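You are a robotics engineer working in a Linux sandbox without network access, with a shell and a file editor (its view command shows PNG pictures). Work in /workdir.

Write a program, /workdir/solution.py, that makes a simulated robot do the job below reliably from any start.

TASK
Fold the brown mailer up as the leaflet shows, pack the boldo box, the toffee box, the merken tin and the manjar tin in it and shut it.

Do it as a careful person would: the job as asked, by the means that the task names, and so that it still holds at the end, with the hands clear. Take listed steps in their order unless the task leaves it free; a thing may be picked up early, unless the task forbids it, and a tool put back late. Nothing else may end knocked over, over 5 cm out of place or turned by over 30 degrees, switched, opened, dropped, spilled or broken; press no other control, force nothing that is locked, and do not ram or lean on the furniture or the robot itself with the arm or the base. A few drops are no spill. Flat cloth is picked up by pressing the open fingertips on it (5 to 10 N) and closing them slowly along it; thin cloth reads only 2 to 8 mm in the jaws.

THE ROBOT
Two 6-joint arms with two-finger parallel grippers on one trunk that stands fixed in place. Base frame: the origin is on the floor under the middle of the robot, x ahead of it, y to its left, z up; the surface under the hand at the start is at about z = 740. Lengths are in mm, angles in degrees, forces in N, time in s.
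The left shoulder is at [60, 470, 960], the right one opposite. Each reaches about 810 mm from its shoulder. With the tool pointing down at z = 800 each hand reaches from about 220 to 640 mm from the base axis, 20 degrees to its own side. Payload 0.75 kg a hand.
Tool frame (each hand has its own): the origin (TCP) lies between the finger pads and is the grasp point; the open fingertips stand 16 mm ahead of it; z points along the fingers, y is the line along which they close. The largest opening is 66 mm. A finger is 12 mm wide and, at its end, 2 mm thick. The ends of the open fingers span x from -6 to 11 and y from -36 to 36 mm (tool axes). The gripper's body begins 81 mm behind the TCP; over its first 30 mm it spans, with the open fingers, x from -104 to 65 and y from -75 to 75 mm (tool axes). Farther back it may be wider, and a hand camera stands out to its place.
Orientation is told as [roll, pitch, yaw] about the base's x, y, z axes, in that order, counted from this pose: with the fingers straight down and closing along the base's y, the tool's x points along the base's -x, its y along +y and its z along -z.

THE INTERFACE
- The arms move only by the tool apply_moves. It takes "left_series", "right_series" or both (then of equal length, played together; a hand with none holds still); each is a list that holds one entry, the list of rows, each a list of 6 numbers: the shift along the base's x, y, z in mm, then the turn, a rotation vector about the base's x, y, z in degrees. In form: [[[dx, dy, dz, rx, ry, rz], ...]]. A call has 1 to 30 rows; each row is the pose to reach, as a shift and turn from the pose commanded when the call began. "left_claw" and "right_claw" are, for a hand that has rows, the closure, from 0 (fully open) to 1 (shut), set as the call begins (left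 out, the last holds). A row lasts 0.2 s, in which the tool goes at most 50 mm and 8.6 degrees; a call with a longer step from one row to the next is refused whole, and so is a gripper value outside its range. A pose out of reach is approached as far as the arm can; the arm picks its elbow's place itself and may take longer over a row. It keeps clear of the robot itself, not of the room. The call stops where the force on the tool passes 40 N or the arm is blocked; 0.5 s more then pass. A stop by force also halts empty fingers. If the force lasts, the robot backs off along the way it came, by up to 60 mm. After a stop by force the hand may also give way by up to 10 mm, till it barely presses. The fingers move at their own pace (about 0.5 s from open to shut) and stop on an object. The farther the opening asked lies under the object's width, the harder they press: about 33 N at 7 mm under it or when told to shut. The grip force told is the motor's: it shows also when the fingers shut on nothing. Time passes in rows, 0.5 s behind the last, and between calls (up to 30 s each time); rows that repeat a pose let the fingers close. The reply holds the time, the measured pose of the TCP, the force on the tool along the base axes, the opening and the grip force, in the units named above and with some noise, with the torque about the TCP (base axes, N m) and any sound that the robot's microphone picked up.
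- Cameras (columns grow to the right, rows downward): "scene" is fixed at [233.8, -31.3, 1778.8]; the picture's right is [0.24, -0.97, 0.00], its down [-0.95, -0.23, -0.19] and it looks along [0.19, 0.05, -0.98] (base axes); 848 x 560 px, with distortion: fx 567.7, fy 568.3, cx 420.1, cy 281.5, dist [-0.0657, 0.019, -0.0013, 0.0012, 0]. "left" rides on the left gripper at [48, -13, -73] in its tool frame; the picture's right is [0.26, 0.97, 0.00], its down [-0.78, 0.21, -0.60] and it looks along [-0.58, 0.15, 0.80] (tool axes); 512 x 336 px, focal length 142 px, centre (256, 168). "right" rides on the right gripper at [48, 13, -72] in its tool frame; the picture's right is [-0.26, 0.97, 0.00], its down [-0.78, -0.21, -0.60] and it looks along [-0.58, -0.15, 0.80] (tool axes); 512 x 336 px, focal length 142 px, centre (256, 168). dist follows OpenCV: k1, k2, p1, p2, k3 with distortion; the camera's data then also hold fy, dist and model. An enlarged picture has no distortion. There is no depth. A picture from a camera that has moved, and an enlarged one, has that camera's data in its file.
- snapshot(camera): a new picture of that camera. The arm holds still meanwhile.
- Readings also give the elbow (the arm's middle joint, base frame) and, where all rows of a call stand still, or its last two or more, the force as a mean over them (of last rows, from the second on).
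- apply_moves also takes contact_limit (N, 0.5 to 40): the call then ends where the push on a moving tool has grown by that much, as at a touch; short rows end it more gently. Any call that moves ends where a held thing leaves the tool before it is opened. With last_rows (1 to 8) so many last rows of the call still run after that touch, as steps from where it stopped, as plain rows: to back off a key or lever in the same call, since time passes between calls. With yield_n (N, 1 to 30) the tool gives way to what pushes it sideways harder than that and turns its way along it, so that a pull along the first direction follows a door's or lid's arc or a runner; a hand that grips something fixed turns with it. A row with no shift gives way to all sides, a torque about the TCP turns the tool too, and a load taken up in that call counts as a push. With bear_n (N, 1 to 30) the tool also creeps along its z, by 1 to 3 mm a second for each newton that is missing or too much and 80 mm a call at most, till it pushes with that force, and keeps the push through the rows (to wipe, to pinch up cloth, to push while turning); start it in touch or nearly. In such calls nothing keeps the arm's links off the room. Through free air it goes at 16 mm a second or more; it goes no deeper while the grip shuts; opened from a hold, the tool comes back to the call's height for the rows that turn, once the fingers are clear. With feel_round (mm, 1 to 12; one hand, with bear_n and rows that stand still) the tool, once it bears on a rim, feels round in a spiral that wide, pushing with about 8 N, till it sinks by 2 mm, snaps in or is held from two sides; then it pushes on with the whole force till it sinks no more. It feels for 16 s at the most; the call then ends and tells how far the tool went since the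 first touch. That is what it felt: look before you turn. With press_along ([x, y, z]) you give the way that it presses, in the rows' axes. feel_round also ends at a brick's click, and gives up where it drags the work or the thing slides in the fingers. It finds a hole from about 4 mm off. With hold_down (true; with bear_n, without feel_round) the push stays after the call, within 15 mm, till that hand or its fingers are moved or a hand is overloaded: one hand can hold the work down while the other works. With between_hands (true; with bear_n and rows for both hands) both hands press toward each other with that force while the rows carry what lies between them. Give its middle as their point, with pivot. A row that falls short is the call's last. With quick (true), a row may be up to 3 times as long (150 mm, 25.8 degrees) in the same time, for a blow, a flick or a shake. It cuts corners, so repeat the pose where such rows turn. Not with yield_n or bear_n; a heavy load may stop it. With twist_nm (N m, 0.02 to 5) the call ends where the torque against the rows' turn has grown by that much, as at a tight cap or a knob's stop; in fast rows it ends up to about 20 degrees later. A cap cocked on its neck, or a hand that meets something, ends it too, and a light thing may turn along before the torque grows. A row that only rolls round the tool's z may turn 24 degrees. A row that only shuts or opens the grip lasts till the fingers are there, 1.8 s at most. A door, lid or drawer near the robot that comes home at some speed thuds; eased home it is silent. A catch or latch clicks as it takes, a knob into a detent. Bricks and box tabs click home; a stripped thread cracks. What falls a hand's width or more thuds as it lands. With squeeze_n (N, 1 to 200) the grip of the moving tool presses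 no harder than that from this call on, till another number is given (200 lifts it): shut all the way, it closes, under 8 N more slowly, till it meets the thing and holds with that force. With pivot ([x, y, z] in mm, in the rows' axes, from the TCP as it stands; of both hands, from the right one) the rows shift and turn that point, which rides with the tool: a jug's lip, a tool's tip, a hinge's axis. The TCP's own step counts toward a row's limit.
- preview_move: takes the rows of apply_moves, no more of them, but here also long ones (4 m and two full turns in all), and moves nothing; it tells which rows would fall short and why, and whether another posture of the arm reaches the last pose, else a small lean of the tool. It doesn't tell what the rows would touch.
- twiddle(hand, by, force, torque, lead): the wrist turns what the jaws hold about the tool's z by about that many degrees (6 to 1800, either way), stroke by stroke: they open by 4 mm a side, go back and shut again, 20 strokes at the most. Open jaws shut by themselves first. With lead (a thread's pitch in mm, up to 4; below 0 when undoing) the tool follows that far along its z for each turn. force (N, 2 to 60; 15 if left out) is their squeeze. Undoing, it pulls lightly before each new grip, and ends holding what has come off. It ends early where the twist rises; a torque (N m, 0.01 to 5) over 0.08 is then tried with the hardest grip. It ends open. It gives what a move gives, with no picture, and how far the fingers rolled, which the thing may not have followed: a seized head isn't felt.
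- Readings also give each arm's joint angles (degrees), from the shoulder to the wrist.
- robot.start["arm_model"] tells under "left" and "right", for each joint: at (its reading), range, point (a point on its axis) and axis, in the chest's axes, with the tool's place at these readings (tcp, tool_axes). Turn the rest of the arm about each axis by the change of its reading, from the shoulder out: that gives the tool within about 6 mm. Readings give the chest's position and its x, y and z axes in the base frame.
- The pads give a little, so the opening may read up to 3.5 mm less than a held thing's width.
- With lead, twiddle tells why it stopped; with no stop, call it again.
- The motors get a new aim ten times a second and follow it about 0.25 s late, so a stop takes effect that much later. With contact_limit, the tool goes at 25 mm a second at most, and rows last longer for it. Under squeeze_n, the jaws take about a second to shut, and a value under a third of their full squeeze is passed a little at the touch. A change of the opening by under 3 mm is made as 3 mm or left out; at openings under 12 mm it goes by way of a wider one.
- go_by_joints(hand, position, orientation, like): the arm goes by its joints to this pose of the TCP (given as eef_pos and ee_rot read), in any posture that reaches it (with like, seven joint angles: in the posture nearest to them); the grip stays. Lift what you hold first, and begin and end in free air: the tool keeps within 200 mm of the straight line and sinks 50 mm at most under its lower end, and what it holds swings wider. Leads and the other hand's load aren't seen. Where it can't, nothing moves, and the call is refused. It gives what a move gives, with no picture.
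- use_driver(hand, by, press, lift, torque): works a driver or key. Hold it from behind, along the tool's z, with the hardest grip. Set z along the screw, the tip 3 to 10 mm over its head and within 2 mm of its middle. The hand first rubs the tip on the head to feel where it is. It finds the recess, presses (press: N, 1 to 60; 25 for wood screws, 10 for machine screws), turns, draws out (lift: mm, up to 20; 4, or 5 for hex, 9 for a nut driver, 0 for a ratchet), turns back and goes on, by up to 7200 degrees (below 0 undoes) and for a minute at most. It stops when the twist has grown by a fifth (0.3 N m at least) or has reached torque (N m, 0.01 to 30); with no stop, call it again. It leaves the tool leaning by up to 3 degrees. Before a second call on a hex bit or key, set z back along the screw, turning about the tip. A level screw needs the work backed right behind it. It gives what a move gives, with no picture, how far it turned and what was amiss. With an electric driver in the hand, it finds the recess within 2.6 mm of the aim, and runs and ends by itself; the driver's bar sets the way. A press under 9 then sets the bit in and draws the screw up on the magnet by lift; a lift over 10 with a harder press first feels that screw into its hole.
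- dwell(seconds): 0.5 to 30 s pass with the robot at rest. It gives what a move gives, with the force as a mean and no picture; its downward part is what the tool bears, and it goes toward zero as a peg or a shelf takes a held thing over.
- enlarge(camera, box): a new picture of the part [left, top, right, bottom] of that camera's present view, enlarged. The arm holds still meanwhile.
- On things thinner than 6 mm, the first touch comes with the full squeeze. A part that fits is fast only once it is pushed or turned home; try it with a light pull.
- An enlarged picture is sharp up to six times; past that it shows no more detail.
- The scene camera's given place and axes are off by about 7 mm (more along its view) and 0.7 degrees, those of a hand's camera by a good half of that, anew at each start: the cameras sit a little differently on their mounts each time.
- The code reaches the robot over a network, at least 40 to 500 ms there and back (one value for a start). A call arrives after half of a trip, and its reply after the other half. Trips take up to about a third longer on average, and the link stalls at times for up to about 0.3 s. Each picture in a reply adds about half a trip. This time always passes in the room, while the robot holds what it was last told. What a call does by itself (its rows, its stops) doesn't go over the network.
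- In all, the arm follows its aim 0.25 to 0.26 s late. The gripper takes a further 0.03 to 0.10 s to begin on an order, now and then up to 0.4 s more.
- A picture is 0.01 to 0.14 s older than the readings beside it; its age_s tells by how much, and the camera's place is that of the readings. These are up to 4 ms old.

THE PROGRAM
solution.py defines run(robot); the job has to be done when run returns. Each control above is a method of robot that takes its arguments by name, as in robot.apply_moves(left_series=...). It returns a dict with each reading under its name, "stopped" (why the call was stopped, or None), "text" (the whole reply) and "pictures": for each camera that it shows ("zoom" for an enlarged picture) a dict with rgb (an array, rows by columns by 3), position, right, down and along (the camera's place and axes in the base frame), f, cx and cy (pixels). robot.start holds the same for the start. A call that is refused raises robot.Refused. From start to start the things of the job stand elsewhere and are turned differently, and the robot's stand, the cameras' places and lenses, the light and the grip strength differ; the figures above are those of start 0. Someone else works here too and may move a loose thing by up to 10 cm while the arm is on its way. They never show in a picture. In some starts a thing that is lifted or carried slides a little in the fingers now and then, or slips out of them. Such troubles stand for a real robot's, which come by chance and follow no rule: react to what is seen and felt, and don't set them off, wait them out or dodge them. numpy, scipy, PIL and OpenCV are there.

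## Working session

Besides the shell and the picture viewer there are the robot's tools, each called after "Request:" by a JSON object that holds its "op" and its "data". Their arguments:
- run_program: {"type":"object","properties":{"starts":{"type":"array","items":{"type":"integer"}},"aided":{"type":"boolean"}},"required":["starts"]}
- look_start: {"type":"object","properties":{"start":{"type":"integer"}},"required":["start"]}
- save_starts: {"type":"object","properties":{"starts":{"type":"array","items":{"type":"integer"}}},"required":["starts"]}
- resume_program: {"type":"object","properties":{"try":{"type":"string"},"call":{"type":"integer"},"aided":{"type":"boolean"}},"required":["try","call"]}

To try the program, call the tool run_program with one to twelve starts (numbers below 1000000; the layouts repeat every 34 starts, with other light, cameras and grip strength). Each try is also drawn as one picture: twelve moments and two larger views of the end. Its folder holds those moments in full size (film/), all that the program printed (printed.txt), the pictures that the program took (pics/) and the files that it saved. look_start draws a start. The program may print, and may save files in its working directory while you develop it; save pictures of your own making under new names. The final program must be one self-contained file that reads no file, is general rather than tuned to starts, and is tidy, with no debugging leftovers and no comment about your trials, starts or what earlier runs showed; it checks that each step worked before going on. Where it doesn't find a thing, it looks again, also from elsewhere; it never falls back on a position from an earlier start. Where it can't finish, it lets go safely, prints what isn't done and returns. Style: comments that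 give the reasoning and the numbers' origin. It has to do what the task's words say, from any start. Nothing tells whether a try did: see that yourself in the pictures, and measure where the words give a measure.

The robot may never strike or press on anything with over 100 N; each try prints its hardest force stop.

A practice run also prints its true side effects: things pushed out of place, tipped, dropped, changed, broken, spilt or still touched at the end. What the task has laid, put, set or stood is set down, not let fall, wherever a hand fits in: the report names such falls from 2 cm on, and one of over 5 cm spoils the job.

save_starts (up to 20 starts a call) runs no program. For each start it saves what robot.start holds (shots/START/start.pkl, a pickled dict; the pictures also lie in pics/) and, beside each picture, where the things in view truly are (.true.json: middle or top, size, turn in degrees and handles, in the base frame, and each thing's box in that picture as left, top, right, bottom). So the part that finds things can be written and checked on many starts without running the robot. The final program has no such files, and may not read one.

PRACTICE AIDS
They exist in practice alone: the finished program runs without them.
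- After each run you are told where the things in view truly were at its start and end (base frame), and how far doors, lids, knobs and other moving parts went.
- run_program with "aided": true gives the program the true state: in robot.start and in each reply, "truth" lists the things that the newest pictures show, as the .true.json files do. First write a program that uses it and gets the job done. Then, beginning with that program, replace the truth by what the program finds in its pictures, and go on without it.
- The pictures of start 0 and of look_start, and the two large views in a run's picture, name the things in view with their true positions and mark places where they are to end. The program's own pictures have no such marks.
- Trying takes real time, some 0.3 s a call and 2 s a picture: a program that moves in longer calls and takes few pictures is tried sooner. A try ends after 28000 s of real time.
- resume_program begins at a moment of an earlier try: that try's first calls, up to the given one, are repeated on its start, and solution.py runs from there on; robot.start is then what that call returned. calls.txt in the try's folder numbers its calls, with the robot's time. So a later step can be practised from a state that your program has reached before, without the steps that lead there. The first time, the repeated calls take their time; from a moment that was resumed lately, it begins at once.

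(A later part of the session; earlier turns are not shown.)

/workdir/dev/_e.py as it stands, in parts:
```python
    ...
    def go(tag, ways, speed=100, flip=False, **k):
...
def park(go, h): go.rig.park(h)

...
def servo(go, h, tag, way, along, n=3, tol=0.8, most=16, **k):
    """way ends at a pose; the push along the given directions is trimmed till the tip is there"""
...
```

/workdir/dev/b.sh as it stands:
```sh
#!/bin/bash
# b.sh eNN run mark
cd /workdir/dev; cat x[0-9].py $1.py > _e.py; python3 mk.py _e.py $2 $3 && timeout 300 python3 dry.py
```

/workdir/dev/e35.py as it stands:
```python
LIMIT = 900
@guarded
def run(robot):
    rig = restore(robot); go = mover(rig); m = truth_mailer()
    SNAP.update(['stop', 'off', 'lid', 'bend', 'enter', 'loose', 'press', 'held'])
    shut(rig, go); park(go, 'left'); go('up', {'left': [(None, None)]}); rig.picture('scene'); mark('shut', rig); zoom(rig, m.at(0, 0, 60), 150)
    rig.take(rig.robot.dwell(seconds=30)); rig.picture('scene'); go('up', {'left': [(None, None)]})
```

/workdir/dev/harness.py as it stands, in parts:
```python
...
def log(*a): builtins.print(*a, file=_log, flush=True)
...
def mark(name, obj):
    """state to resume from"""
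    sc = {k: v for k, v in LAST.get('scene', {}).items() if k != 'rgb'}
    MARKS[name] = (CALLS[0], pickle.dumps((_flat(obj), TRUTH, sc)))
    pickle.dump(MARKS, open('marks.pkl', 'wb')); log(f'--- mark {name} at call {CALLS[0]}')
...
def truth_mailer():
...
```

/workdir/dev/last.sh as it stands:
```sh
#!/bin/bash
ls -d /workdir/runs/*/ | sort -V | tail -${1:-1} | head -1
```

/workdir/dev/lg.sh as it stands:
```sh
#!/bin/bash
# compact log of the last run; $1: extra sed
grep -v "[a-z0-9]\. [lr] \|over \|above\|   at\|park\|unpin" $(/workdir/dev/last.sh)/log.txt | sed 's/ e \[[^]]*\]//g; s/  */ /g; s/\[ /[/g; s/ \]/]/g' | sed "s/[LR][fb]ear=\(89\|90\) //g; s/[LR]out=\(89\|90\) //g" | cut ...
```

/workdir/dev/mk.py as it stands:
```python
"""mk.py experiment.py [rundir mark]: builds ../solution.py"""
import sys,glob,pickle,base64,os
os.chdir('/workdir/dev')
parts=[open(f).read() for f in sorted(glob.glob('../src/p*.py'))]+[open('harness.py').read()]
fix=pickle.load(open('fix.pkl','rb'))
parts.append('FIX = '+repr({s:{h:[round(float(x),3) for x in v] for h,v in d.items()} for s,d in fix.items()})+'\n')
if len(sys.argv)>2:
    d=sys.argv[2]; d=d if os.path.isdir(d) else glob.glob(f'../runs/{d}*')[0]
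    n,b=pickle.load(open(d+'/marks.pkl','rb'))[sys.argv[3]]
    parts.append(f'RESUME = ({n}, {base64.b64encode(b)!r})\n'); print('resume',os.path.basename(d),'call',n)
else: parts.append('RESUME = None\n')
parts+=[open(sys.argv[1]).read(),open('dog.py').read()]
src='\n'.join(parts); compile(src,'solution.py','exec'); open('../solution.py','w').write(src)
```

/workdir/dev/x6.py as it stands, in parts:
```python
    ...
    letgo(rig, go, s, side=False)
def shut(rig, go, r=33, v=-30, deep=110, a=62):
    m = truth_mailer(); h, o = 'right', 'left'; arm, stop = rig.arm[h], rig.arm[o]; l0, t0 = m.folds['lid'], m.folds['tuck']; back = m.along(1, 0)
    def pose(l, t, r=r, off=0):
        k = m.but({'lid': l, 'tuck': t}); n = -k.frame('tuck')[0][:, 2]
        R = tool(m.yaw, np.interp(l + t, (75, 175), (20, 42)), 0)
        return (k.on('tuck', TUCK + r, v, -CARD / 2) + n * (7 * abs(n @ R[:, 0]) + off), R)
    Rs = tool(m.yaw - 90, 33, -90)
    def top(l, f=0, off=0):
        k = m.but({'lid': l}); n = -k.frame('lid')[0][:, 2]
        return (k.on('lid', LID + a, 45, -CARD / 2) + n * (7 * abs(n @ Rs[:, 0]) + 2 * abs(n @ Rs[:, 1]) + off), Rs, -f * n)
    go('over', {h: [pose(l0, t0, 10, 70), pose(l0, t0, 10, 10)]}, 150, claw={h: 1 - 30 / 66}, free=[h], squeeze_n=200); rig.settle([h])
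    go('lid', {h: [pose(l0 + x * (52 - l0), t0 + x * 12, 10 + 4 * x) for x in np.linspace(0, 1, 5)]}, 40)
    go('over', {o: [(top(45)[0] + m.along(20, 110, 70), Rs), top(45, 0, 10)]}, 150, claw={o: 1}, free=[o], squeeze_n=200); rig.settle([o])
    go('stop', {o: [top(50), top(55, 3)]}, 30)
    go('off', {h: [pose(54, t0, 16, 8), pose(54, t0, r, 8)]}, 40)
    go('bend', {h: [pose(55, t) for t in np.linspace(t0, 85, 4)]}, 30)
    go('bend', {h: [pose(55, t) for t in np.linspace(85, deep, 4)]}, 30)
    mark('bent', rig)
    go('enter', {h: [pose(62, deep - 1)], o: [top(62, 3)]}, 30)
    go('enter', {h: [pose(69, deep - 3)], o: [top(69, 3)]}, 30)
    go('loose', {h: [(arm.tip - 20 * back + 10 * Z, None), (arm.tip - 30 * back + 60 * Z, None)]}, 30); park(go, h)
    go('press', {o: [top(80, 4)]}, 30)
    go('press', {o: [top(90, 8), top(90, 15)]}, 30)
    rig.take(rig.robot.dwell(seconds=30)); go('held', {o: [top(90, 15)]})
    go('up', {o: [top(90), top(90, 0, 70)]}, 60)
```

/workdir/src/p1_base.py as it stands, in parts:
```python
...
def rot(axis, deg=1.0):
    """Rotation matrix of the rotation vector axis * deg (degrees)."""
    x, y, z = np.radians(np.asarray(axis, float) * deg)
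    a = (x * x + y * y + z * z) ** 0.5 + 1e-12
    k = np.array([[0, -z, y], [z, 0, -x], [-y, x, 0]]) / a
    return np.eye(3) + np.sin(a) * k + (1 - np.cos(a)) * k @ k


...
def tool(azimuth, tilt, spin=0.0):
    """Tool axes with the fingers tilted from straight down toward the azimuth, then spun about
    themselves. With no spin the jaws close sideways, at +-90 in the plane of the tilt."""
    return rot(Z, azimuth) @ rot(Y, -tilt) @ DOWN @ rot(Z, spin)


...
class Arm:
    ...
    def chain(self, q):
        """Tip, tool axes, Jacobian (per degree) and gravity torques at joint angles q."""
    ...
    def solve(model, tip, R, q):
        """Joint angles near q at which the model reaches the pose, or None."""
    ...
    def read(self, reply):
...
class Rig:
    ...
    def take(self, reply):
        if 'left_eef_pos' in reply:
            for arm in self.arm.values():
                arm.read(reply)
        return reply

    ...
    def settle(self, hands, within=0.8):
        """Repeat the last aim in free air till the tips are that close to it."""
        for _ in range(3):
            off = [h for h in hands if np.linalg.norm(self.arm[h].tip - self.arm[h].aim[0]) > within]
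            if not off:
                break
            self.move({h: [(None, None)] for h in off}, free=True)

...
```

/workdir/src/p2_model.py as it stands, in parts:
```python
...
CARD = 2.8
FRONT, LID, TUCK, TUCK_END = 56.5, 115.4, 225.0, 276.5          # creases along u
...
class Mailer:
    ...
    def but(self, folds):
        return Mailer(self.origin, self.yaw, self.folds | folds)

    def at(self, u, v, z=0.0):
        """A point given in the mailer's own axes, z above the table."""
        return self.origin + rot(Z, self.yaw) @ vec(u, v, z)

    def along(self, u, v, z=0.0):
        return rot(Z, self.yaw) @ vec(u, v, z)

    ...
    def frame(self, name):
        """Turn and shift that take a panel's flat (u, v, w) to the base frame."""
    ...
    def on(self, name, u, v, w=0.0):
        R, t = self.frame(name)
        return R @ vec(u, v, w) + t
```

```bash
cd /workdir/dev; python3 - <<'E'
s=open('x6.py').read(); s=s[:s.index('def shut')]
s+='''def shut(rig, go, v=-2, deep=118, a=45):
    m = truth_mailer(); h, o = 'right', 'left'; arm, stop = rig.arm[h], rig.arm[o]; l0, t0 = m.folds['lid'], m.folds['tuck']; back = m.along(1, 0)
    def pose(l, t, r, off=0):
        k = m.but({'lid': l, 'tuck': t}); n = -k.frame('tuck')[0][:, 2]
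        R = tool(m.yaw + 20, np.interp(l + t, (75, 175), (30, 48)), 0)
        return (k.on('tuck', TUCK + r, v, -CARD / 2) + n * (7 * abs(n @ R[:, 0]) + 2 * abs(n @ R[:, 1]) + off), R)
    Rs = rot(m.along(0, 1), 6) @ tool(m.yaw - 90, 40, -90)
    def top(l, f=0, off=0):
        k = m.but({'lid': l}); n = -k.frame('lid')[0][:, 2]
        return (k.on('lid', LID + a, 4, -CARD / 2) + n * (7 * abs(n @ Rs[:, 0]) + 2 * abs(n @ Rs[:, 1]) + off), Rs, -f * n)
    go('over', {h: [pose(l0, t0, 8, 70), pose(l0, t0, 8, 10)]}, 150, claw={h: 1}, free=[h], squeeze_n=200); rig.settle([h])
    go('lid', {h: [pose(l0 + x * (55 - l0), t0 + x * 14, 8 + 6 * x) for x in np.linspace(0, 1, 5)]}, 40)
    go('over', {o: [(top(45)[0] + m.along(20, 110, 70), Rs), top(45, 0, 10)]}, 150, claw={o: 1}, free=[o], squeeze_n=200); rig.settle([o])
    go('stop', {o: [top(50), top(55, 5)]}, 30)
    go('off', {h: [pose(52, t0, 16, 8), pose(52, t0, 42, 8)]}, 40)
    def bend(t): return pose(55, t, np.interp(t, (55, 100), (44, 32)))
    go('bend', {h: [bend(t) for t in np.linspace(t0, 85, 4)]}, 30)
    go('bend', {h: [bend(t) for t in np.linspace(85, deep, 4)], o: [top(55, 7)]}, 30)
    mark('bent', rig)
    go('enter', {h: [pose(62, deep - 3, 32)], o: [top(62, 7)]}, 30)
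    go('enter', {h: [pose(69, deep - 6, 32)], o: [top(69, 7)]}, 30)
    go('loose', {h: [(arm.tip - 20 * back + 10 * Z, None), (arm.tip + m.along(-30, -40, 70), None)]}, 30); park(go, h)
    go('press', {o: [top(80, 8)]}, 30)
    go('press', {o: [top(90, 10), top(90, 18)]}, 30)
    rig.take(rig.robot.dwell(seconds=30)); go('held', {o: [top(90, 18)]})
    go('up', {o: [top(90), top(70), top(60, 0, 30), (top(60, 0, 30)[0] + m.along(0, 140, 60), Rs)]}, 60)
'''
open('x6.py','w').write(s)
E
WATCH=back,outer,top,front ./b.sh e35 081 tuck
```

```text
resume 081_start23 call 551
[589] up l [-71.9 229.6 263.4] e [0. 0. 0.] F [0 0 0] w0 | [409.   1.] -1.0 0 f=90 b=91 lid=23 tuck=51 Lfear=90 Lbear=90 Lout=90 Ltop=84 Lin=95 Lwing=

['up', 'up', 'up']
570 enter r {'fing-/front': 4}
```

Request:
{"op": "resume_program", "data": {"try": "081_start23", "call": 551, "aided": true}}

```text
start 23: the program ran to its end; ended at 1381 s after 44 calls; force stops 0; side effects: none; picture: runs/084_start23/film.png
truly, at the start (base frame, mm): brown mailer middle [358.0, -11.0, 741.0], turned -96.0 degrees; boldo box middle [606.0, 305.0, 755.0], turned 84.0 degrees; brown mailer inside top [362.0, -12.0, 743.0], turned -96.0 degrees; toffee box middle [384.0, 352.0, 751.0], turned 166.0 degrees; merken tin middle [440.0, -312.0, 755.0], turned -35.0 degrees; manjar tin middle [524.0, -247.0, 755.0], turned -176.0 degrees; brown mailer left inner wall middle [379.0, 186.0, 741.0], turned to 0.0 degrees (shut 90.0, open 0.0); brown mailer right outer wall middle [343.0, -143.0, 741.0], turned to -0.0 degrees (shut 90.0, open 0.0); brown mailer left wall top middle [376.0, 154.0, 741.0], turned to 0.0 degrees (shut 90.0, open 0.0); brown mailer right wall top middle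 [340.0, -176.0, 741.0], turned to 0.0 degrees (shut 90.0, open 0.0); brown mailer right front ear middle [260.0, -126.0, 741.0], turned to -0.0 degrees (shut 90.0, open 0.0); brown mailer left outer wall middle [372.0, 121.0, 741.0], turned to -0.0 degrees (shut 90.0, open 0.0); brown mailer right inner wall middle [336.0, -208.0, 741.0], turned to 0.0 degrees (shut 90.0, open 0.0); brown mailer right back ear middle [428.0, -145.0, 741.0], turned to 0.0 degrees (shut 90.0, open 0.0); brown mailer left front ear middle [287.0, 122.0, 741.0], turned to -0.0 degrees (shut 90.0, open 0.0); brown mailer left back ear middle [455.0, 104.0, 741.0], turned to 0.0 degrees (shut 90.0, open 0.0)
truly, at the end (base frame, mm): brown mailer middle [413.0, 1.0, 741.0], turned -92.0 degrees; brown mailer left lid wing middle [413.0, 94.0, 814.0], turned to 88.0 degrees (shut 90.0, open 0.0); brown mailer left wall top middle [416.0, 101.0, 801.0], turned to 84.6 degrees (shut 90.0, open 0.0); brown mailer left front ear middle [385.0, 102.0, 769.0], turned to 89.5 degrees (shut 90.0, open 0.0); brown mailer tuck flap middle [353.0, 3.0, 857.0], turned to 48.4 degrees (shut 90.0, open 0.0); brown mailer left outer wall middle [416.0, 104.0, 771.0], turned to 89.6 degrees (shut 90.0, open 0.0); brown mailer left inner wall middle [416.0, 97.0, 772.0], turned to 94.7 degrees (shut 90.0, open 0.0); brown mailer lid middle [423.0, 0.0, 832.0], turned to 54.0 degrees (shut 90.0, open 0.0); brown mailer front wall middle [357.0, 3.0, 771.0], turned to 91.0 degrees (shut 90.0, open 0.0); brown mailer back wall middle [469.0, -1.0, 771.0], turned to 91.3 degrees (shut 90.0, open 0.0); brown mailer right lid wing middle [407.0, -91.0, 814.0], turned to 90.6 degrees (shut 90.0, open 0.0);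 brown mailer right wall top middle [410.0, -99.0, 801.0], turned to 81.3 degrees (shut 90.0, open 0.0); brown mailer right inner wall middle [410.0, -96.0, 773.0], turned to 97.9 degrees (shut 90.0, open 0.0); brown mailer right front ear middle [379.0, -98.0, 769.0], turned to 89.5 degrees (shut 90.0, open 0.0); brown mailer right outer wall middle [410.0, -103.0, 771.0], turned to 89.6 degrees (shut 90.0, open 0.0)
truly, parts that move: brown mailer left inner wall turns from 90 (shut) to 0 (open) degrees: 0 at the start, 0 to 94.9 on the way, 94.7 at the end; brown mailer right outer wall turns from 90 (shut) to 0 (open) degrees: -0 at the start, -0 to 89.6 on the way, 89.6 at the end; brown mailer left wall top turns from 90 (shut) to 0 (open) degrees: 0 at the start, 0 to 84.6 on the way, 84.6 at the end; brown mailer right wall top turns from 90 (shut) to 0 (open) degrees: 0 at the start, 0 to 81.3 on the way, 81.3 at the end; brown mailer right front ear turns from 90 (shut) to 0 (open) degrees: -0 at the start, -0 to 89.5 on the way, 89.5 at the end; brown mailer left outer wall turns from 90 (shut) to 0 (open) degrees: -0 at the start, -0 to 89.6 on the way, 89.6 at the end; brown mailer right inner wall turns from 90 (shut) to 0 (open) degrees: 0 at the start, 0 to 98.2 on the way, 97.9 at the end; brown mailer right back ear turns from 90 (shut) to 0 (open) degrees: 0 at the start, 0 to 0 on the way, 0 at the end
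```

```bash
cd /workdir; dev/lg.sh | tail -75
```

```text
[559] lid r [-47.3 -2.9 120.3] F [1 0 6] w0 | [407.8 -0.] -1.1 0 f=90 b=91 lid=52 tuck=68 Ltop=84 Lin=95 Lwing=88 Rtop=81 Rin=98 Rwing=91
[567] stop l [18.6 4.4 86.5] F [7 -3 5] w0 | [406.8 -0.] -1.1 0 f=90 b=91 lid=59 tuck=60 Ltop=84 Lin=95 Lwing=88 Rtop=81 Rin=98 Rwing=91
[569] off r [-74.3 -2.2 131.1] F [6 14 -4] w0 | [406.8 -0.] -1.1 0 f=90 b=91 lid=60 tuck=60 Ltop=84 Lin=95 Lwing=88 Rtop=81 Rin=98 Rwing=91
[571] bend r [-62.1 -0.3 98.6] F [-1 3 5] w0 | [406.8 -0.] -1.1 0 f=90 b=91 lid=60 tuck=68 Ltop=84 Lin=95 Lwing=88 Rtop=81 Rin=98 Rwing=91
[573] bend r [-58.4 1.2 92.2] F [-4 2 5] w0 l [13.7 3.8 82.4] F [-3 4 5] w0 | [409.5 3.] -2.0 0 f=90 b=91 lid=65 tuck=74 Ltop=84 Lin=95 Lwing=88 Rtop=81 Rin=98 Rwing=91
--- mark bent at call 573
[575] enter r [-61.8 1.4 82.] F [-2 2 5] w0 l [9.6 3.9 78.5] F [5 0 6] w0 | [411.2 1.9] -2.3 0 f=90 b=91 lid=71 tuck=72 Ltop=84 Lin=95 Lwing=88 Rtop=81 Rin=98 Rwing=91
[577] enter r [-65.3 0.1 68.9] F [0 3 4] w0 l [5.3 3.5 71.9] F [4 -3 4] w0 | [412.5 2.] -2.0 0 f=90 b=91 lid=79 tuck=66 Ltop=84 Lin=95 Lwing=88 Rtop=81 Rin=98 Rwing=91
[579] loose r [-94.4 -39.9 140.2] F [5 11 -6] w0 | [412.2 1.4] -1.7 0 f=90 b=91 lid=79 tuck=60 Ltop=84 Lin=95 Lwing=88 Rtop=81 Rin=98 Rwing=91
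[582] press l [4.2 4. 65.9] F [4 -3 8] w0 | [411.8 1.5] -1.7 0 f=90 b=91 lid=84 tuck=58 Ltop=84 Lin=95 Lwing=88 Rtop=81 Rin=98 Rwing=91
[584] press l [4.1 4. 63.9] F [-11 10 21] w0 | [412. 1.5] -1.7 0 f=91 b=91 lid=86 tuck=48 Ltop=84 Lin=95 Lwing=88 Rtop=81 Rin=98 Rwing=91
[587] held l [4. 4. 63.4] F [-4 3 21] w0 | [412.5 1.] -2.0 0 f=91 b=91 lid=87 tuck=44 Ltop=85 Lin=95 Lwing=88 Rtop=81 Rin=98 Rwing=91
[588] up l [25.3 143.9 172.2] F [14 -6 -4] w0 | [413. 1.] -1.8 0 f=91 b=91 lid=54 tuck=48 Ltop=85 Lin=95 Lwing=88 Rtop=81 Rin=98 Rwing=91
[590] up l [-77.7 227.2 261.7] F [10 -4 1] w0 | [413. 1.] -1.8 0 f=91 b=91 lid=54 tuck=48 Ltop=85 Lin=95 Lwing=88 Rtop=81 Rin=98 Rwing=91
--- mark shut at call 591
[595] up l [-79.5 228. 262.] F [2 -1 0] w0 | [413. 1.] -2.0 0 f=91 b=91 lid=54 tuck=48 Ltop=85 Lin=95 Lwing=88 Rtop=81 Rin=98 Rwing=91
```

```bash
cd /workdir; grep "bend\|enter\|stop\|off\|lid r" runs/084_start23/log.txt | cut -c1-170; grep '!' runs/084_start23/log.txt; python3 - <<'E'
import cv2,glob,numpy as np
fs=sorted(glob.glob('/workdir/runs/084_start23/pics/*scene.png'))[2:8]
ims=[cv2.resize(cv2.imread(f)[200:360,360:600],None,fx=2,fy=2,interpolation=cv2.INTER_CUBIC) for f in fs]
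ims=[(255*(i/255.)**0.7).astype('u1') for i in ims]
cv2.imwrite('/workdir/tmp/v.png',np.vstack([np.hstack(ims[i:i+3]) for i in (0,3)]))
E
```

```text
[559] lid r [-47.3  -2.9 120.3] e [ 1.8 -0.9  2.9] F [1 0 6] w0 | [407.8  -0. ] -1.1 0 f=90 b=91 lid=52 tuck=68 Lfear=90 Lbear=90 Lout=90 Ltop=84 Lin=95 Lwing=88 Rfear=90
[567] stop l [18.6  4.4 86.5] e [-3.5  0.4 -4. ] F [ 7 -3  5] w0 | [406.8  -0. ] -1.1 0 f=90 b=91 lid=59 tuck=60 Lfear=90 Lbear=90 Lout=90 Ltop=84 Lin=95 Lwing=88 Rfear=9
[569] off r [-74.3  -2.2 131.1] e [ 0.6 -0.2  2.2] F [ 6 14 -4] w0 | [406.8  -0. ] -1.1 0 f=90 b=91 lid=60 tuck=60 Lfear=90 Lbear=90 Lout=90 Ltop=84 Lin=95 Lwing=88 Rfear
[571] bend r [-62.1  -0.3  98.6] e [-2.6  1.8  2.6] F [-1  3  5] w0 | [406.8  -0. ] -1.1 0 f=90 b=91 lid=60 tuck=68 Lfear=90 Lbear=90 Lout=90 Ltop=84 Lin=95 Lwing=88 Rfea
[573] bend r [-58.4   1.2  92.2] e [-11.7   7.5   1.3] F [-4  2  5] w0 l [13.7  3.8 82.4] e [-5.7  2.7 -8.1] F [-3  4  5] w0 | [409.5   3. ] -2.0 0 f=90 b=91 lid=65 tuck=
[575] enter r [-61.8   1.4  82. ] e [-8.3  7.   3.2] F [-2  2  5] w0 l [ 9.6  3.9 78.5] e [-4.3  1.7 -7. ] F [5 0 6] w0 | [411.2   1.9] -2.3 0 f=90 b=91 lid=71 tuck=72 Lf
[577] enter r [-65.3   0.1  68.9] e [-7.   5.4  2.8] F [0 3 4] w0 l [ 5.3  3.5 71.9] e [-4.2  1.6 -8.2] F [ 4 -3  4] w0 | [412.5   2. ] -2.0 0 f=90 b=91 lid=79 tuck=66 Lf
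```

View /workdir/tmp/v.png

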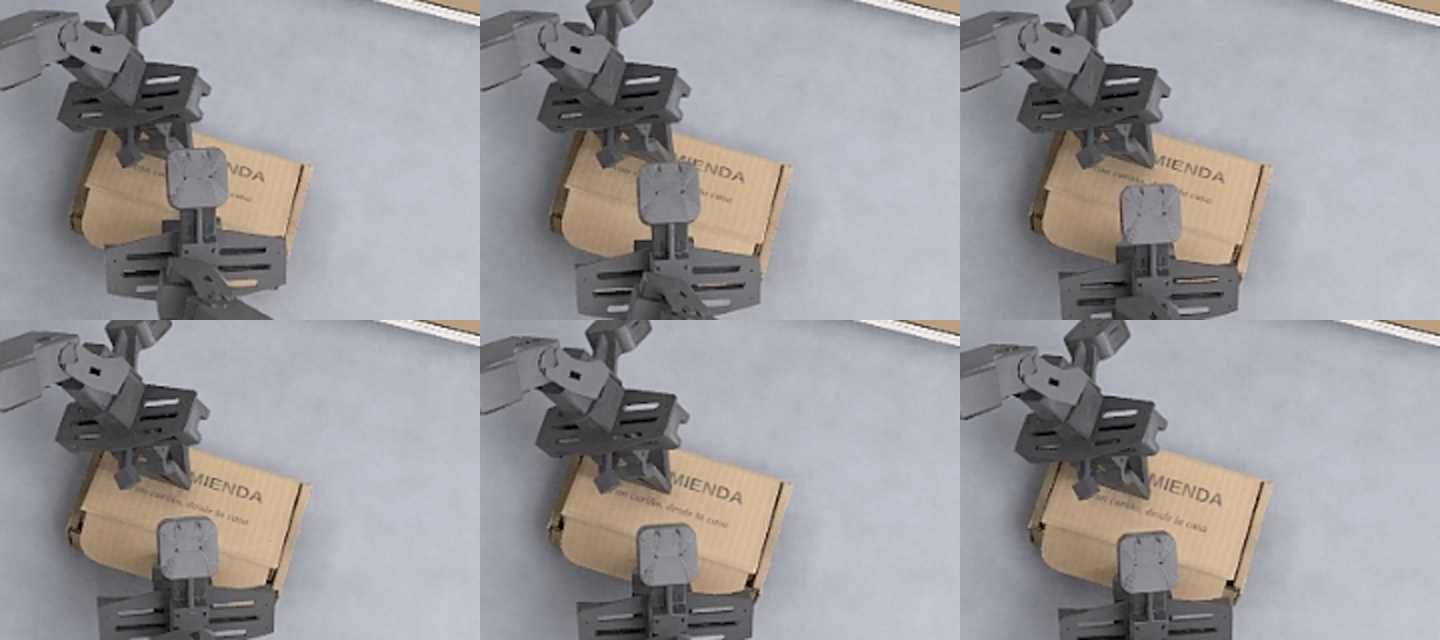

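```bash
cd /workdir/dev
python3 - <<'E'
s=open('x6.py').read(); s=s[:s.index('def shut')]
s+='''def trim(go, tag, hands, n=3, tol=1.5, most=14):
    for _ in range(n):
        ways = {}
        for h in hands:
            a = go.rig.arm[h]; miss = a.aim[0] - a.tip; J = a.chain(a.q)[2][:3]; C = J @ np.diag(a.GIVE) @ np.degrees(J.T) / 1000
            push = a.push + (np.linalg.solve(C + 0.3 * np.eye(3), miss) if np.linalg.norm(miss) > tol else 0); ways[h] = [(None, None, push * min(1, most / np.linalg.norm(push + 1e-9)))]
        if all(np.linalg.norm(go.rig.arm[h].aim[0] - go.rig.arm[h].tip) < tol for h in hands): break
        go(tag, ways, 40); log('      push', *[go.rig.arm[h].push for h in hands])
def shut(rig, go, r=33, v=8, deep=112):
    m = truth_mailer(); h, o = 'right', 'left'; arm, stop = rig.arm[h], rig.arm[o]; l0, t0 = m.folds['lid'], m.folds['tuck']; back = m.along(1, 0)
    def pose(l, t, off=0):
        k = m.but({'lid': l, 'tuck': t}); Q = k.frame('tuck')[0]; n = -Q[:, 2]; L = TUCK - LID
        R = tool(m.yaw, np.interp(l + t, (75, 175), (20, 44)), 0)
        Fn = min(6 * (t - t0), 260) / r; Ft = (min(6.8 * (l - l0), 3.3 * l) - Fn * (r + L * np.cos(np.radians(t)))) / (L * np.sin(np.radians(t)))
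        return (k.on('tuck', TUCK + r, v, -CARD / 2) + n * (7 * abs(n @ R[:, 0]) + off), R, -Fn * n + Ft * Q[:, 0])
    go('over', {h: [pose(l0, t0, 70), pose(l0, t0, 10)]}, 150, claw={h: 1 - 50 / 66}, free=[h], squeeze_n=200); rig.settle([h])
    go('lid', {h: [pose(l0 + x * (50 - l0), t0 + x * 11) for x in np.linspace(0, 1, 5)]}, 40)
    Rs = rot(m.along(0, 1), 5) @ tool(m.yaw - 90, 30, -90); S = m.at(FRONT + 1.4 + 14, -10, 46)
    go('over', {o: [(S + m.along(20, 100, 110), Rs), (S + 12 * back, Rs)]}, 150, claw={o: 1}, free=[o], squeeze_n=200); rig.settle([o])
    go('stop', {o: [(S, Rs)]}, 30)
    def both(steps):
        way = [pose(*k) for k in steps]
        return {h: way, o: [(S, Rs, -max(0, p[2] @ back - 1) * back) for p in way]}
    go('bend', both([(51, t0 + 20), (52, 90)]), 30)
    go('bend', both([(53, 100), (54, deep)]), 30); trim(go, 'bend', (h, o))
    mark('bent', rig)
    go('enter', both([(62, deep - 2)]), 30)
    go('enter', both([(69, deep - 5)]), 30)
    go('loose', {h: [(arm.tip - 10 * back, None), (arm.tip - 20 * back + 10 * Z, None)], o: [(stop.tip, None), (stop.tip + 8 * back, None)]}, 30)
    go('away', {o: [(S + m.along(20, 100, 110), None)]}, 100); park(go, o)
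    m = truth_mailer(); R = tool(m.yaw, 10, 0)
    def top(l, f=0, up=0): return (m.but({'lid': l}).on('lid', TUCK - 16, 0, -CARD / 2) + (2 + up) * Z, R, -f * Z)
    go('up', {h: [(arm.aim[0] + 50 * Z, None), top(65, 0, 20)]}, 80)
    go('press', {h: [top(70), top(80, 5), top(90, 8), top(90, 15)]}, 30)
    rig.take(rig.robot.dwell(seconds=30)); go('held', {h: [top(90, 15)]})
    go('up', {h: [top(90), top(90, 0, 80), (top(90, 0, 110)[0] + m.along(0, -120), R)]}, 60)
'''
open('x6.py','w').write(s)
E
sed -i "s/park(go, 'left'); go/park(go, 'right'); go/; s/go = mover(rig); m = /go = mover(rig); rig.picture('scene'); m = /" e35.py; WATCH=back,outer,top,front ./b.sh e35 081 tuck
```

```text
resume 081_start23 call 551
EXC     ~~~~~~~~~~^^^^^^^^^^^^^^^^^^^^
  File "solution.py", line 332, in travel
    raise Failed(f'the {hand} hand cannot reach {np.round(tip)}')
sol.Failed: the right hand cannot reach [409.   9. 982.]

    raise Failed(f'the {hand} hand cannot reach {np.round(tip)}')
sol.Failed: the right hand cannot reach [409.   9. 982.]


[]
```

Request:
{"op": "resume_program", "data": {"try": "081_start23", "call": 551, "aided": true}}

```text
start 23: the program ran to its end; ended at 1386 s after 49 calls; force stops 0; side effects: none; picture: runs/085_start23/film.png
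truly, at the start (base frame, mm): brown mailer middle [358.0, -11.0, 741.0], turned -96.0 degrees; boldo box middle [606.0, 305.0, 755.0], turned 84.0 degrees; brown mailer inside top [362.0, -12.0, 743.0], turned -96.0 degrees; toffee box middle [384.0, 352.0, 751.0], turned 166.0 degrees; merken tin middle [440.0, -312.0, 755.0], turned -35.0 degrees; manjar tin middle [524.0, -247.0, 755.0], turned -176.0 degrees; brown mailer left inner wall middle [379.0, 186.0, 741.0], turned to 0.0 degrees (shut 90.0, open 0.0); brown mailer right outer wall middle [343.0, -143.0, 741.0], turned to -0.0 degrees (shut 90.0, open 0.0); brown mailer left wall top middle [376.0, 154.0, 741.0], turned to 0.0 degrees (shut 90.0, open 0.0); brown mailer right wall top middle [340.0, -176.0, 741.0], turned to 0.0 degrees (shut 90.0, open 0.0); brown mailer right front ear middle [260.0, -126.0, 741.0], turned to -0.0 degrees (shut 90.0, open 0.0); brown mailer left outer wall middle [372.0, 121.0, 741.0], turned to -0.0 degrees (shut 90.0, open 0.0); brown mailer right inner wall middle [336.0, -208.0, 741.0], turned to 0.0 degrees (shut 90.0, open 0.0); brown mailer right back ear middle [428.0, -145.0, 741.0], turned to 0.0 degrees (shut 90.0, open 0.0); brown mailer left front ear middle [287.0, 122.0, 741.0], turned to -0.0 degrees (shut 90.0, open 0.0); brown mailer left back ear middle [455.0, 104.0, 741.0], turned to 0.0 degrees (shut 90.0, open 0.0)
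truly, at the end (base frame, mm): brown mailer middle [401.0, -4.0, 741.0], turned -90.0 degrees; boldo box middle [401.0, 48.0, 758.0], turned 0.0 degrees; brown mailer inside top [405.0, -4.0, 743.0], turned -90.0 degrees; toffee box middle [389.0, 3.0, 754.0], turned 7.0 degrees; merken tin middle [375.0, -55.0, 758.0], turned -9.0 degrees; manjar tin middle [428.0, -47.0, 758.0], turned 151.0 degrees; brown mailer left lid wing middle [419.0, 89.0, 846.0], turned to 87.5 degrees (shut 90.0, open 0.0); brown mailer left wall top middle [401.0, 96.0, 801.0], turned to 84.6 degrees (shut 90.0, open 0.0); brown mailer left front ear middle [370.0, 96.0, 770.0], turned to 89.5 degrees (shut 90.0, open 0.0); brown mailer left outer wall middle [401.0, 99.0, 771.0], turned to 89.5 degrees (shut 90.0, open 0.0); brown mailer left inner wall middle [401.0, 92.0, 772.0], turned to 94.7 degrees (shut 90.0, open 0.0); brown mailer tuck flap middle [396.0, -4.0, 909.0], turned to 58.9 degrees (shut 90.0, open 0.0); brown mailer right lid wing middle [419.0, -96.0, 846.0], turned to 90.6 degrees (shut 90.0, open 0.0); brown mailer lid middle [440.0, -4.0, 852.0], turned to 20.1 degrees (shut 90.0, open 0.0); brown mailer right wall top middle [401.0, -105.0, 801.0], turned to 81.3 degrees (shut 90.0, open 0.0); brown mailer right outer wall middle [401.0, -108.0, 771.0], turned to 89.6 degrees (shut 90.0, open 0.0)
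truly, parts that move: brown mailer left inner wall turns from 90 (shut) to 0 (open) degrees: 0 at the start, 0 to 94.9 on the way, 94.7 at the end; brown mailer right outer wall turns from 90 (shut) to 0 (open) degrees: -0 at the start, -0 to 89.6 on the way, 89.6 at the end; brown mailer left wall top turns from 90 (shut) to 0 (open) degrees: 0 at the start, 0 to 84.6 on the way, 84.6 at the end; brown mailer right wall top turns from 90 (shut) to 0 (open) degrees: 0 at the start, 0 to 81.3 on the way, 81.3 at the end; brown mailer right front ear turns from 90 (shut) to 0 (open) degrees: -0 at the start, -0 to -0 on the way, -0 at the end; brown mailer left outer wall turns from 90 (shut) to 0 (open) degrees: -0 at the start, -0 to 89.6 on the way, 89.5 at the end; brown mailer right inner wall turns from 90 (shut) to 0 (open) degrees: 0 at the start, 0 to 98.2 on the way, 97.9 at the end; brown mailer right back ear turns from 90 (shut) to 0 (open) degrees: 0 at the start, 0 to 0 on the way, 0 at the end
```

```bash
cd /workdir; dev/lg.sh | tail -75
```

```text
[560] lid r [-59.9 2.6 119.1] F [1 2 5] w50 | [409. 2.] -2.0 0 f=90 b=91 lid=44 tuck=74 Ltop=84 Lin=95 Lwing=88 Rtop=81 Rin=98 Rwing=91
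[568] stop l [67.3 -10.1 44.5] F [21 -18 -6] w0 | [409. 2.] -2.0 0 f=90 b=91 lid=45 tuck=74 Ltop=84 Lin=95 Lwing=88 Rtop=81 Rin=98 Rwing=91
[570] bend r [-47.4 3.4 103.5] F [-2 2 7] w50 l [65.7 -9.6 43.1] F [-11 12 4] w0 | [408. 1.] -1.0 0 f=90 b=91 lid=45 tuck=106 Ltop=84 Lin=95 Lwing=88 Rtop=81 Rin=98 Rwing=91
[572] bend r [-31. 0.1 89.5] F [-2 2 4] w50 l [66.8 -10.5 39.8] F [-14 15 4] w0 | [403. 0.] -1.0 0 f=90 b=91 lid=27 tuck=101 Ltop=84 Lin=95 Lwing=88 Rtop=81 Rin=98 Rwing=91
[574] bend r [-33.6 4. 92.7] F [2 2 -7] w50 l [65. -17.2 48.9] F [10 -7 -7] w0 | [404. -1.] -1.0 0 f=90 b=91 lid=27 tuck=63 Ltop=84 Lin=95 Lwing=88 Rtop=81 Rin=98 Rwing=91
 push [3.3 0.1 -1.1] [-1.7 -3.1 1.6]
[576] bend r [-40.6 8.6 95.2] F [5 15 -6] w50 l [70.2 -13. 46.7] F [-15 12 3] w0 | [404. -1.] -1.0 0 f=90 b=91 lid=26 tuck=63 Ltop=84 Lin=95 Lwing=88 Rtop=81 Rin=98 Rwing=91
 push [-0.1 -0.4 -0.1] [1.1 -3. -0.4]
[578] bend r [-45.3 6.5 90.3] F [0 0 3] w50 l [74.8 -8.5 45.4] F [-14 10 3] w0 | [404. -1.] -1.0 0 f=90 b=91 lid=26 tuck=63 Ltop=84 Lin=95 Lwing=88 Rtop=81 Rin=98 Rwing=91
 push [-1. -0.6 -1.4] [2.2 -2.6 -0.9]
--- mark bent at call 578
[580] enter r [-13.6 -3.6 77.8] F [1 2 4] w50 l [65.8 -17.5 40.5] F [-1 2 3] w0 | [391. -3.] 0.0 0 f=90 b=91 lid=27 tuck=63 Ltop=84 Lin=95 Lwing=88 Rtop=81 Rin=98 Rwing=91
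[582] enter r [-15.9 -3.8 65.7] F [1 2 3] w50 l [65. -17.6 38.7] F [-17 16 4] w0 | [391. -3.] 0.0 0 f=90 b=91 lid=27 tuck=62 Ltop=84 Lin=95 Lwing=88 Rtop=81 Rin=98 Rwing=91
[584] loose r [-35.3 -4. 75.2] F [5 12 -7] w50 l [71.8 -15.8 37.5] F [-17 15 3] w0 | [390. -3.] 0.0 0 f=90 b=91 lid=27 tuck=62 Ltop=84 Lin=95 Lwing=88 Rtop=81 Rin=98 Rwing=91
[585] away l [110.9 95. 154.1] F [19 -12 -3] w0 | [390. -3.] 0.0 0 f=90 b=91 lid=25 tuck=62 Ltop=84 Lin=95 Lwing=88 Rtop=81 Rin=98 Rwing=91
[587] up r [-38.4 2.9 123.6] F [-10 -16 -1] w50 | [400. -5.] 1.0 0 f=90 b=91 lid=16 tuck=64 Ltop=84 Lin=95 Lwing=88 Rtop=81 Rin=98 Rwing=91
[589] press r [-50.4 -0.6 61.3] F [2 0 16] w49 | [401. -5.] 0.0 0 f=90 b=91 lid=21 tuck=68 Ltop=84 Lin=95 Lwing=88 Rtop=81 Rin=98 Rwing=91
[592] held r [-50.4 -1.2 61.2] F [-1 -1 16] w49 | [401. -4.] 0.0 0 f=90 b=91 lid=21 tuck=68 Ltop=85 Lin=95 Lwing=88 Rtop=81 Rin=98 Rwing=91
[593] up r [-48.5 -119.7 173.1] F [9 13 -1] w50 | [401. -4.] 0.0 0 f=90 b=91 lid=20 tuck=59 Ltop=85 Lin=95 Lwing=88 Rtop=81 Rin=98 Rwing=91
[595] up l [-90.4 280.1 231.7] F [3 0 -1] w0 | [401. -4.] 0.0 0 f=90 b=91 lid=20 tuck=59 Ltop=85 Lin=95 Lwing=88 Rtop=81 Rin=98 Rwing=91
--- mark shut at call 596
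[600] up l [-90.1 280.1 232.2] F [1 1 0] w0 | [401. -4.] 0.0 0 f=90 b=91 lid=20 tuck=59 Ltop=85 Lin=95 Lwing=88 Rtop=81 Rin=98 Rwing=91
```

```bash
cd /workdir/dev
python3 - <<'E'
s=open('x6.py').read(); s=s[:s.index('def shut')]
s+='''def shut(rig, go, v=-5, deep=110, a=48, L1=56):
    m = truth_mailer(); h, o = 'right', 'left'; arm, stop = rig.arm[h], rig.arm[o]; l0, t0 = m.folds['lid'], m.folds['tuck']; back = m.along(1, 0)
    R = tool(m.yaw, 22, 0); Rs = rot(m.along(0, 1), 8) @ tool(m.yaw - 90, 43, -90)
    def face(l, t, r, off=0):
        k = m.but({'lid': l, 'tuck': t}); n = -k.frame('tuck')[0][:, 2]; T = tool(m.yaw, 32, 0)
        return (k.on('tuck', TUCK + r, v - 20, -CARD / 2) + n * (7 * abs(n @ T[:, 0]) + off), T, -n * 3.5 * (l - l0) / (55 - l0))
    def edge(l, t, off=0):
        E = m.but({'lid': l, 'tuck': t}).on('tuck', TUCK_END, v, -CARD / 2); F = min(6 * (t - t0), 260) / (51.5 * abs(np.cos(np.radians(l + t))))
        p = E - (7 + off) * back - 14 * Z; p[2] = max(p[2], m.origin[2] + 66)
        return (p, R, F * back), F * (E[2] - m.origin[2] - 60.3)
    def top(l, M=0, off=0):
        k = m.but({'lid': l}); n = -k.frame('lid')[0][:, 2]
        return (k.on('lid', LID + a, 8, -CARD / 2) + n * (7 * abs(n @ Rs[:, 0]) + 2 * abs(n @ Rs[:, 1]) + off), Rs, -M / a * n)
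    def both(steps): return {h: [edge(*k)[0] for k in steps], o: [top(k[0], 50 + 2.5 * k[0] + edge(*k)[1]) for k in steps]}
    p = face(l0, t0, 8, 10)
    go('over', {h: [(p[0] + m.along(-50, -40, 30), p[1]), p]}, 150, claw={h: 1 - 44 / 66}, free=[h], squeeze_n=200); rig.settle([h])
    go('lid', {h: [face(l0 + x * (55 - l0), t0 + x * 8, 8 + 6 * x) for x in np.linspace(0, 1, 5)]}, 40)
    go('over', {o: [(top(45)[0] + m.along(20, 110, 70), Rs), top(45, 0, 10)]}, 150, claw={o: 1}, free=[o], squeeze_n=200); rig.settle([o])
    go('stop', {o: [top(50), top(L1, 130)]}, 30)
    p = edge(L1, t0, 10)[0]
    go('off', {h: [face(50, t0, 16, 8)[:2], (p[0] + 30 * Z, R), p], o: [top(L1, 180)]}, 40, free=[h]); trim(go, 'off', (o,), 2)
    go('bend', both([(L1, t) for t in np.linspace(t0, 85, 4)]), 30)
    go('bend', both([(L1, t) for t in np.linspace(85, deep, 4)]), 30); trim(go, 'bend', (h, o), 2, 2.5)
    mark('bent', rig)
    extra = arm.push; p = arm.aim[0]
    go('enter', {h: [(p, R, extra)], o: [top(65, 240)]}, 30)
    go('enter', {h: [(p - 3 * back, R, extra)], o: [top(74, 240)]}, 30)
    go('loose', {h: [(arm.tip - 10 * back + 3 * Z, None), (arm.tip + m.along(-30, -40, 70), None)]}, 30); park(go, h)
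    go('press', {o: [top(82, 300)]}, 30)
    go('press', {o: [top(90, 400), top(90, 800)]}, 30)
    rig.take(rig.robot.dwell(seconds=30)); go('held', {o: [top(90, 800)]})
    go('up', {o: [top(90), top(70), top(60, 0, 30), (top(60, 0, 30)[0] + m.along(0, 140, 60), Rs)]}, 60)
'''
open('x6.py','w').write(s)
E
sed -i "s/park(go, 'right'); go/park(go, 'left'); go/" e35.py; WATCH=back,outer,top,front ./b.sh e35 081 tuck
```

```text
resume 081_start23 call 551
[590] up l [-77.  220.2 272.2] e [0. 0. 0.] F [0 0 0] w0 | [409.   1.] -1.0 0 f=90 b=91 lid=23 tuck=51 Lfear=90 Lbear=90 Lout=90 Ltop=84 Lin=95 Lwing=

['up', 'up', 'up']
567 bend r {'hands': 13, 'fing+/front': 5, 'fing-/front': 5}
569 enter l {'hands': 8}
569 enter r {'fing+/front': 5, 'fing-/front': 5, 'hands': 8}
571 enter l {'hands': 7}
571 enter r {'hands': 9}
573 loose r {'hands': 19}
```

```bash
cd /workdir/dev; python3 - <<'E'
s=open('x6.py').read()
s=s.replace("R = tool(m.yaw, 22, 0); Rs","R = rot(back, 25) @ tool(m.yaw, 22, 0); Rs").replace("T = tool(m.yaw, 32, 0)","T = rot(back, 15) @ tool(m.yaw, 32, 0)").replace("v - 20, -CARD","v - 5, -CARD").replace("v=-5, deep=110","v=8, deep=110").replace("LID + a, 8, -CARD","LID + a, 5, -CARD").replace("claw={h: 1 - 44 / 66}, free=[h], squeeze_n=200); rig.settle([h])\n    go('lid'","claw={h: 1}, free=[h], squeeze_n=200); rig.settle([h])\n    go('lid'")
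open('x6.py','w').write(s)
E
WATCH=back,outer,top,front ./b.sh e35 081 tuck
```

```text
resume 081_start23 call 551
[590] up l [-76.4 220.2 272.2] e [0. 0. 0.] F [0 0 0] w0 | [409.   1.] -1.0 0 f=90 b=91 lid=23 tuck=51 Lfear=90 Lbear=90 Lout=90 Ltop=84 Lin=95 Lwing=

['up', 'up', 'up']
567 bend r {'fing+/front': 5, 'fing-/front': 5}
569 enter r {'fing+/front': 5, 'fing-/front': 5}
```

Request:
{"op": "resume_program", "data": {"try": "081_start23", "call": 551, "aided": true}}

```text
start 23: the program ran to its end; ended at 1389 s after 53 calls; force stops 0; side effects: none; picture: runs/086_start23/film.png
truly, at the start (base frame, mm): brown mailer middle [358.0, -11.0, 741.0], turned -96.0 degrees; boldo box middle [606.0, 305.0, 755.0], turned 84.0 degrees; brown mailer inside top [362.0, -12.0, 743.0], turned -96.0 degrees; toffee box middle [384.0, 352.0, 751.0], turned 166.0 degrees; merken tin middle [440.0, -312.0, 755.0], turned -35.0 degrees; manjar tin middle [524.0, -247.0, 755.0], turned -176.0 degrees; brown mailer left inner wall middle [379.0, 186.0, 741.0], turned to 0.0 degrees (shut 90.0, open 0.0); brown mailer right outer wall middle [343.0, -143.0, 741.0], turned to -0.0 degrees (shut 90.0, open 0.0); brown mailer left wall top middle [376.0, 154.0, 741.0], turned to 0.0 degrees (shut 90.0, open 0.0); brown mailer right wall top middle [340.0, -176.0, 741.0], turned to 0.0 degrees (shut 90.0, open 0.0); brown mailer right front ear middle [260.0, -126.0, 741.0], turned to -0.0 degrees (shut 90.0, open 0.0); brown mailer left outer wall middle [372.0, 121.0, 741.0], turned to -0.0 degrees (shut 90.0, open 0.0); brown mailer right inner wall middle [336.0, -208.0, 741.0], turned to 0.0 degrees (shut 90.0, open 0.0); brown mailer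 right back ear middle [428.0, -145.0, 741.0], turned to 0.0 degrees (shut 90.0, open 0.0); brown mailer left front ear middle [287.0, 122.0, 741.0], turned to -0.0 degrees (shut 90.0, open 0.0); brown mailer left back ear middle [455.0, 104.0, 741.0], turned to 0.0 degrees (shut 90.0, open 0.0)
truly, at the end (base frame, mm): brown mailer middle [427.0, -1.0, 741.0], turned -93.0 degrees; brown mailer left lid wing middle [429.0, 92.0, 814.0], turned to 88.0 degrees (shut 90.0, open 0.0); brown mailer left wall top middle [432.0, 99.0, 801.0], turned to 84.6 degrees (shut 90.0, open 0.0); brown mailer tuck flap middle [367.0, 2.0, 856.0], turned to 48.4 degrees (shut 90.0, open 0.0); brown mailer left front ear middle [401.0, 101.0, 769.0], turned to 89.5 degrees (shut 90.0, open 0.0); brown mailer left outer wall middle [433.0, 103.0, 771.0], turned to 89.6 degrees (shut 90.0, open 0.0); brown mailer left inner wall middle [432.0, 95.0, 772.0], turned to 94.7 degrees (shut 90.0, open 0.0); brown mailer lid middle [437.0, -1.0, 832.0], turned to 54.1 degrees (shut 90.0, open 0.0); brown mailer front wall middle [371.0, 2.0, 771.0], turned to 91.0 degrees (shut 90.0, open 0.0); brown mailer right lid wing middle [419.0, -92.0, 814.0], turned to 90.6 degrees (shut 90.0, open 0.0); brown mailer right wall top middle [422.0, -101.0, 801.0], turned to 81.3 degrees (shut 90.0, open 0.0); brown mailer right outer wall middle [422.0, -104.0, 771.0], turned to 89.6 degrees (shut 90.0, open 0.0); brown mailer right inner wall middle [422.0, -97.0, 773.0], turned to 97.9 degrees (shut 90.0, open 0.0); brown mailer back wall middle [483.0, -4.0, 771.0], turned to 91.3 degrees (shut 90.0, open 0.0); brown mailer right front ear middle [391.0, -99.0, 769.0], turned to 89.5 degrees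 (shut 90.0, open 0.0)
truly, parts that move: brown mailer left inner wall turns from 90 (shut) to 0 (open) degrees: 0 at the start, 0 to 94.9 on the way, 94.7 at the end; brown mailer right outer wall turns from 90 (shut) to 0 (open) degrees: -0 at the start, -0 to 89.6 on the way, 89.6 at the end; brown mailer left wall top turns from 90 (shut) to 0 (open) degrees: 0 at the start, 0 to 84.6 on the way, 84.6 at the end; brown mailer right wall top turns from 90 (shut) to 0 (open) degrees: 0 at the start, 0 to 81.3 on the way, 81.3 at the end; brown mailer right front ear turns from 90 (shut) to 0 (open) degrees: -0 at the start, -0 to 89.5 on the way, 89.5 at the end; brown mailer left outer wall turns from 90 (shut) to 0 (open) degrees: -0 at the start, -0 to 89.6 on the way, 89.6 at the end; brown mailer right inner wall turns from 90 (shut) to 0 (open) degrees: 0 at the start, 0 to 98.2 on the way, 97.9 at the end; brown mailer right back ear turns from 90 (shut) to 0 (open) degrees: 0 at the start, 0 to 0 on the way, 0 at the end
```

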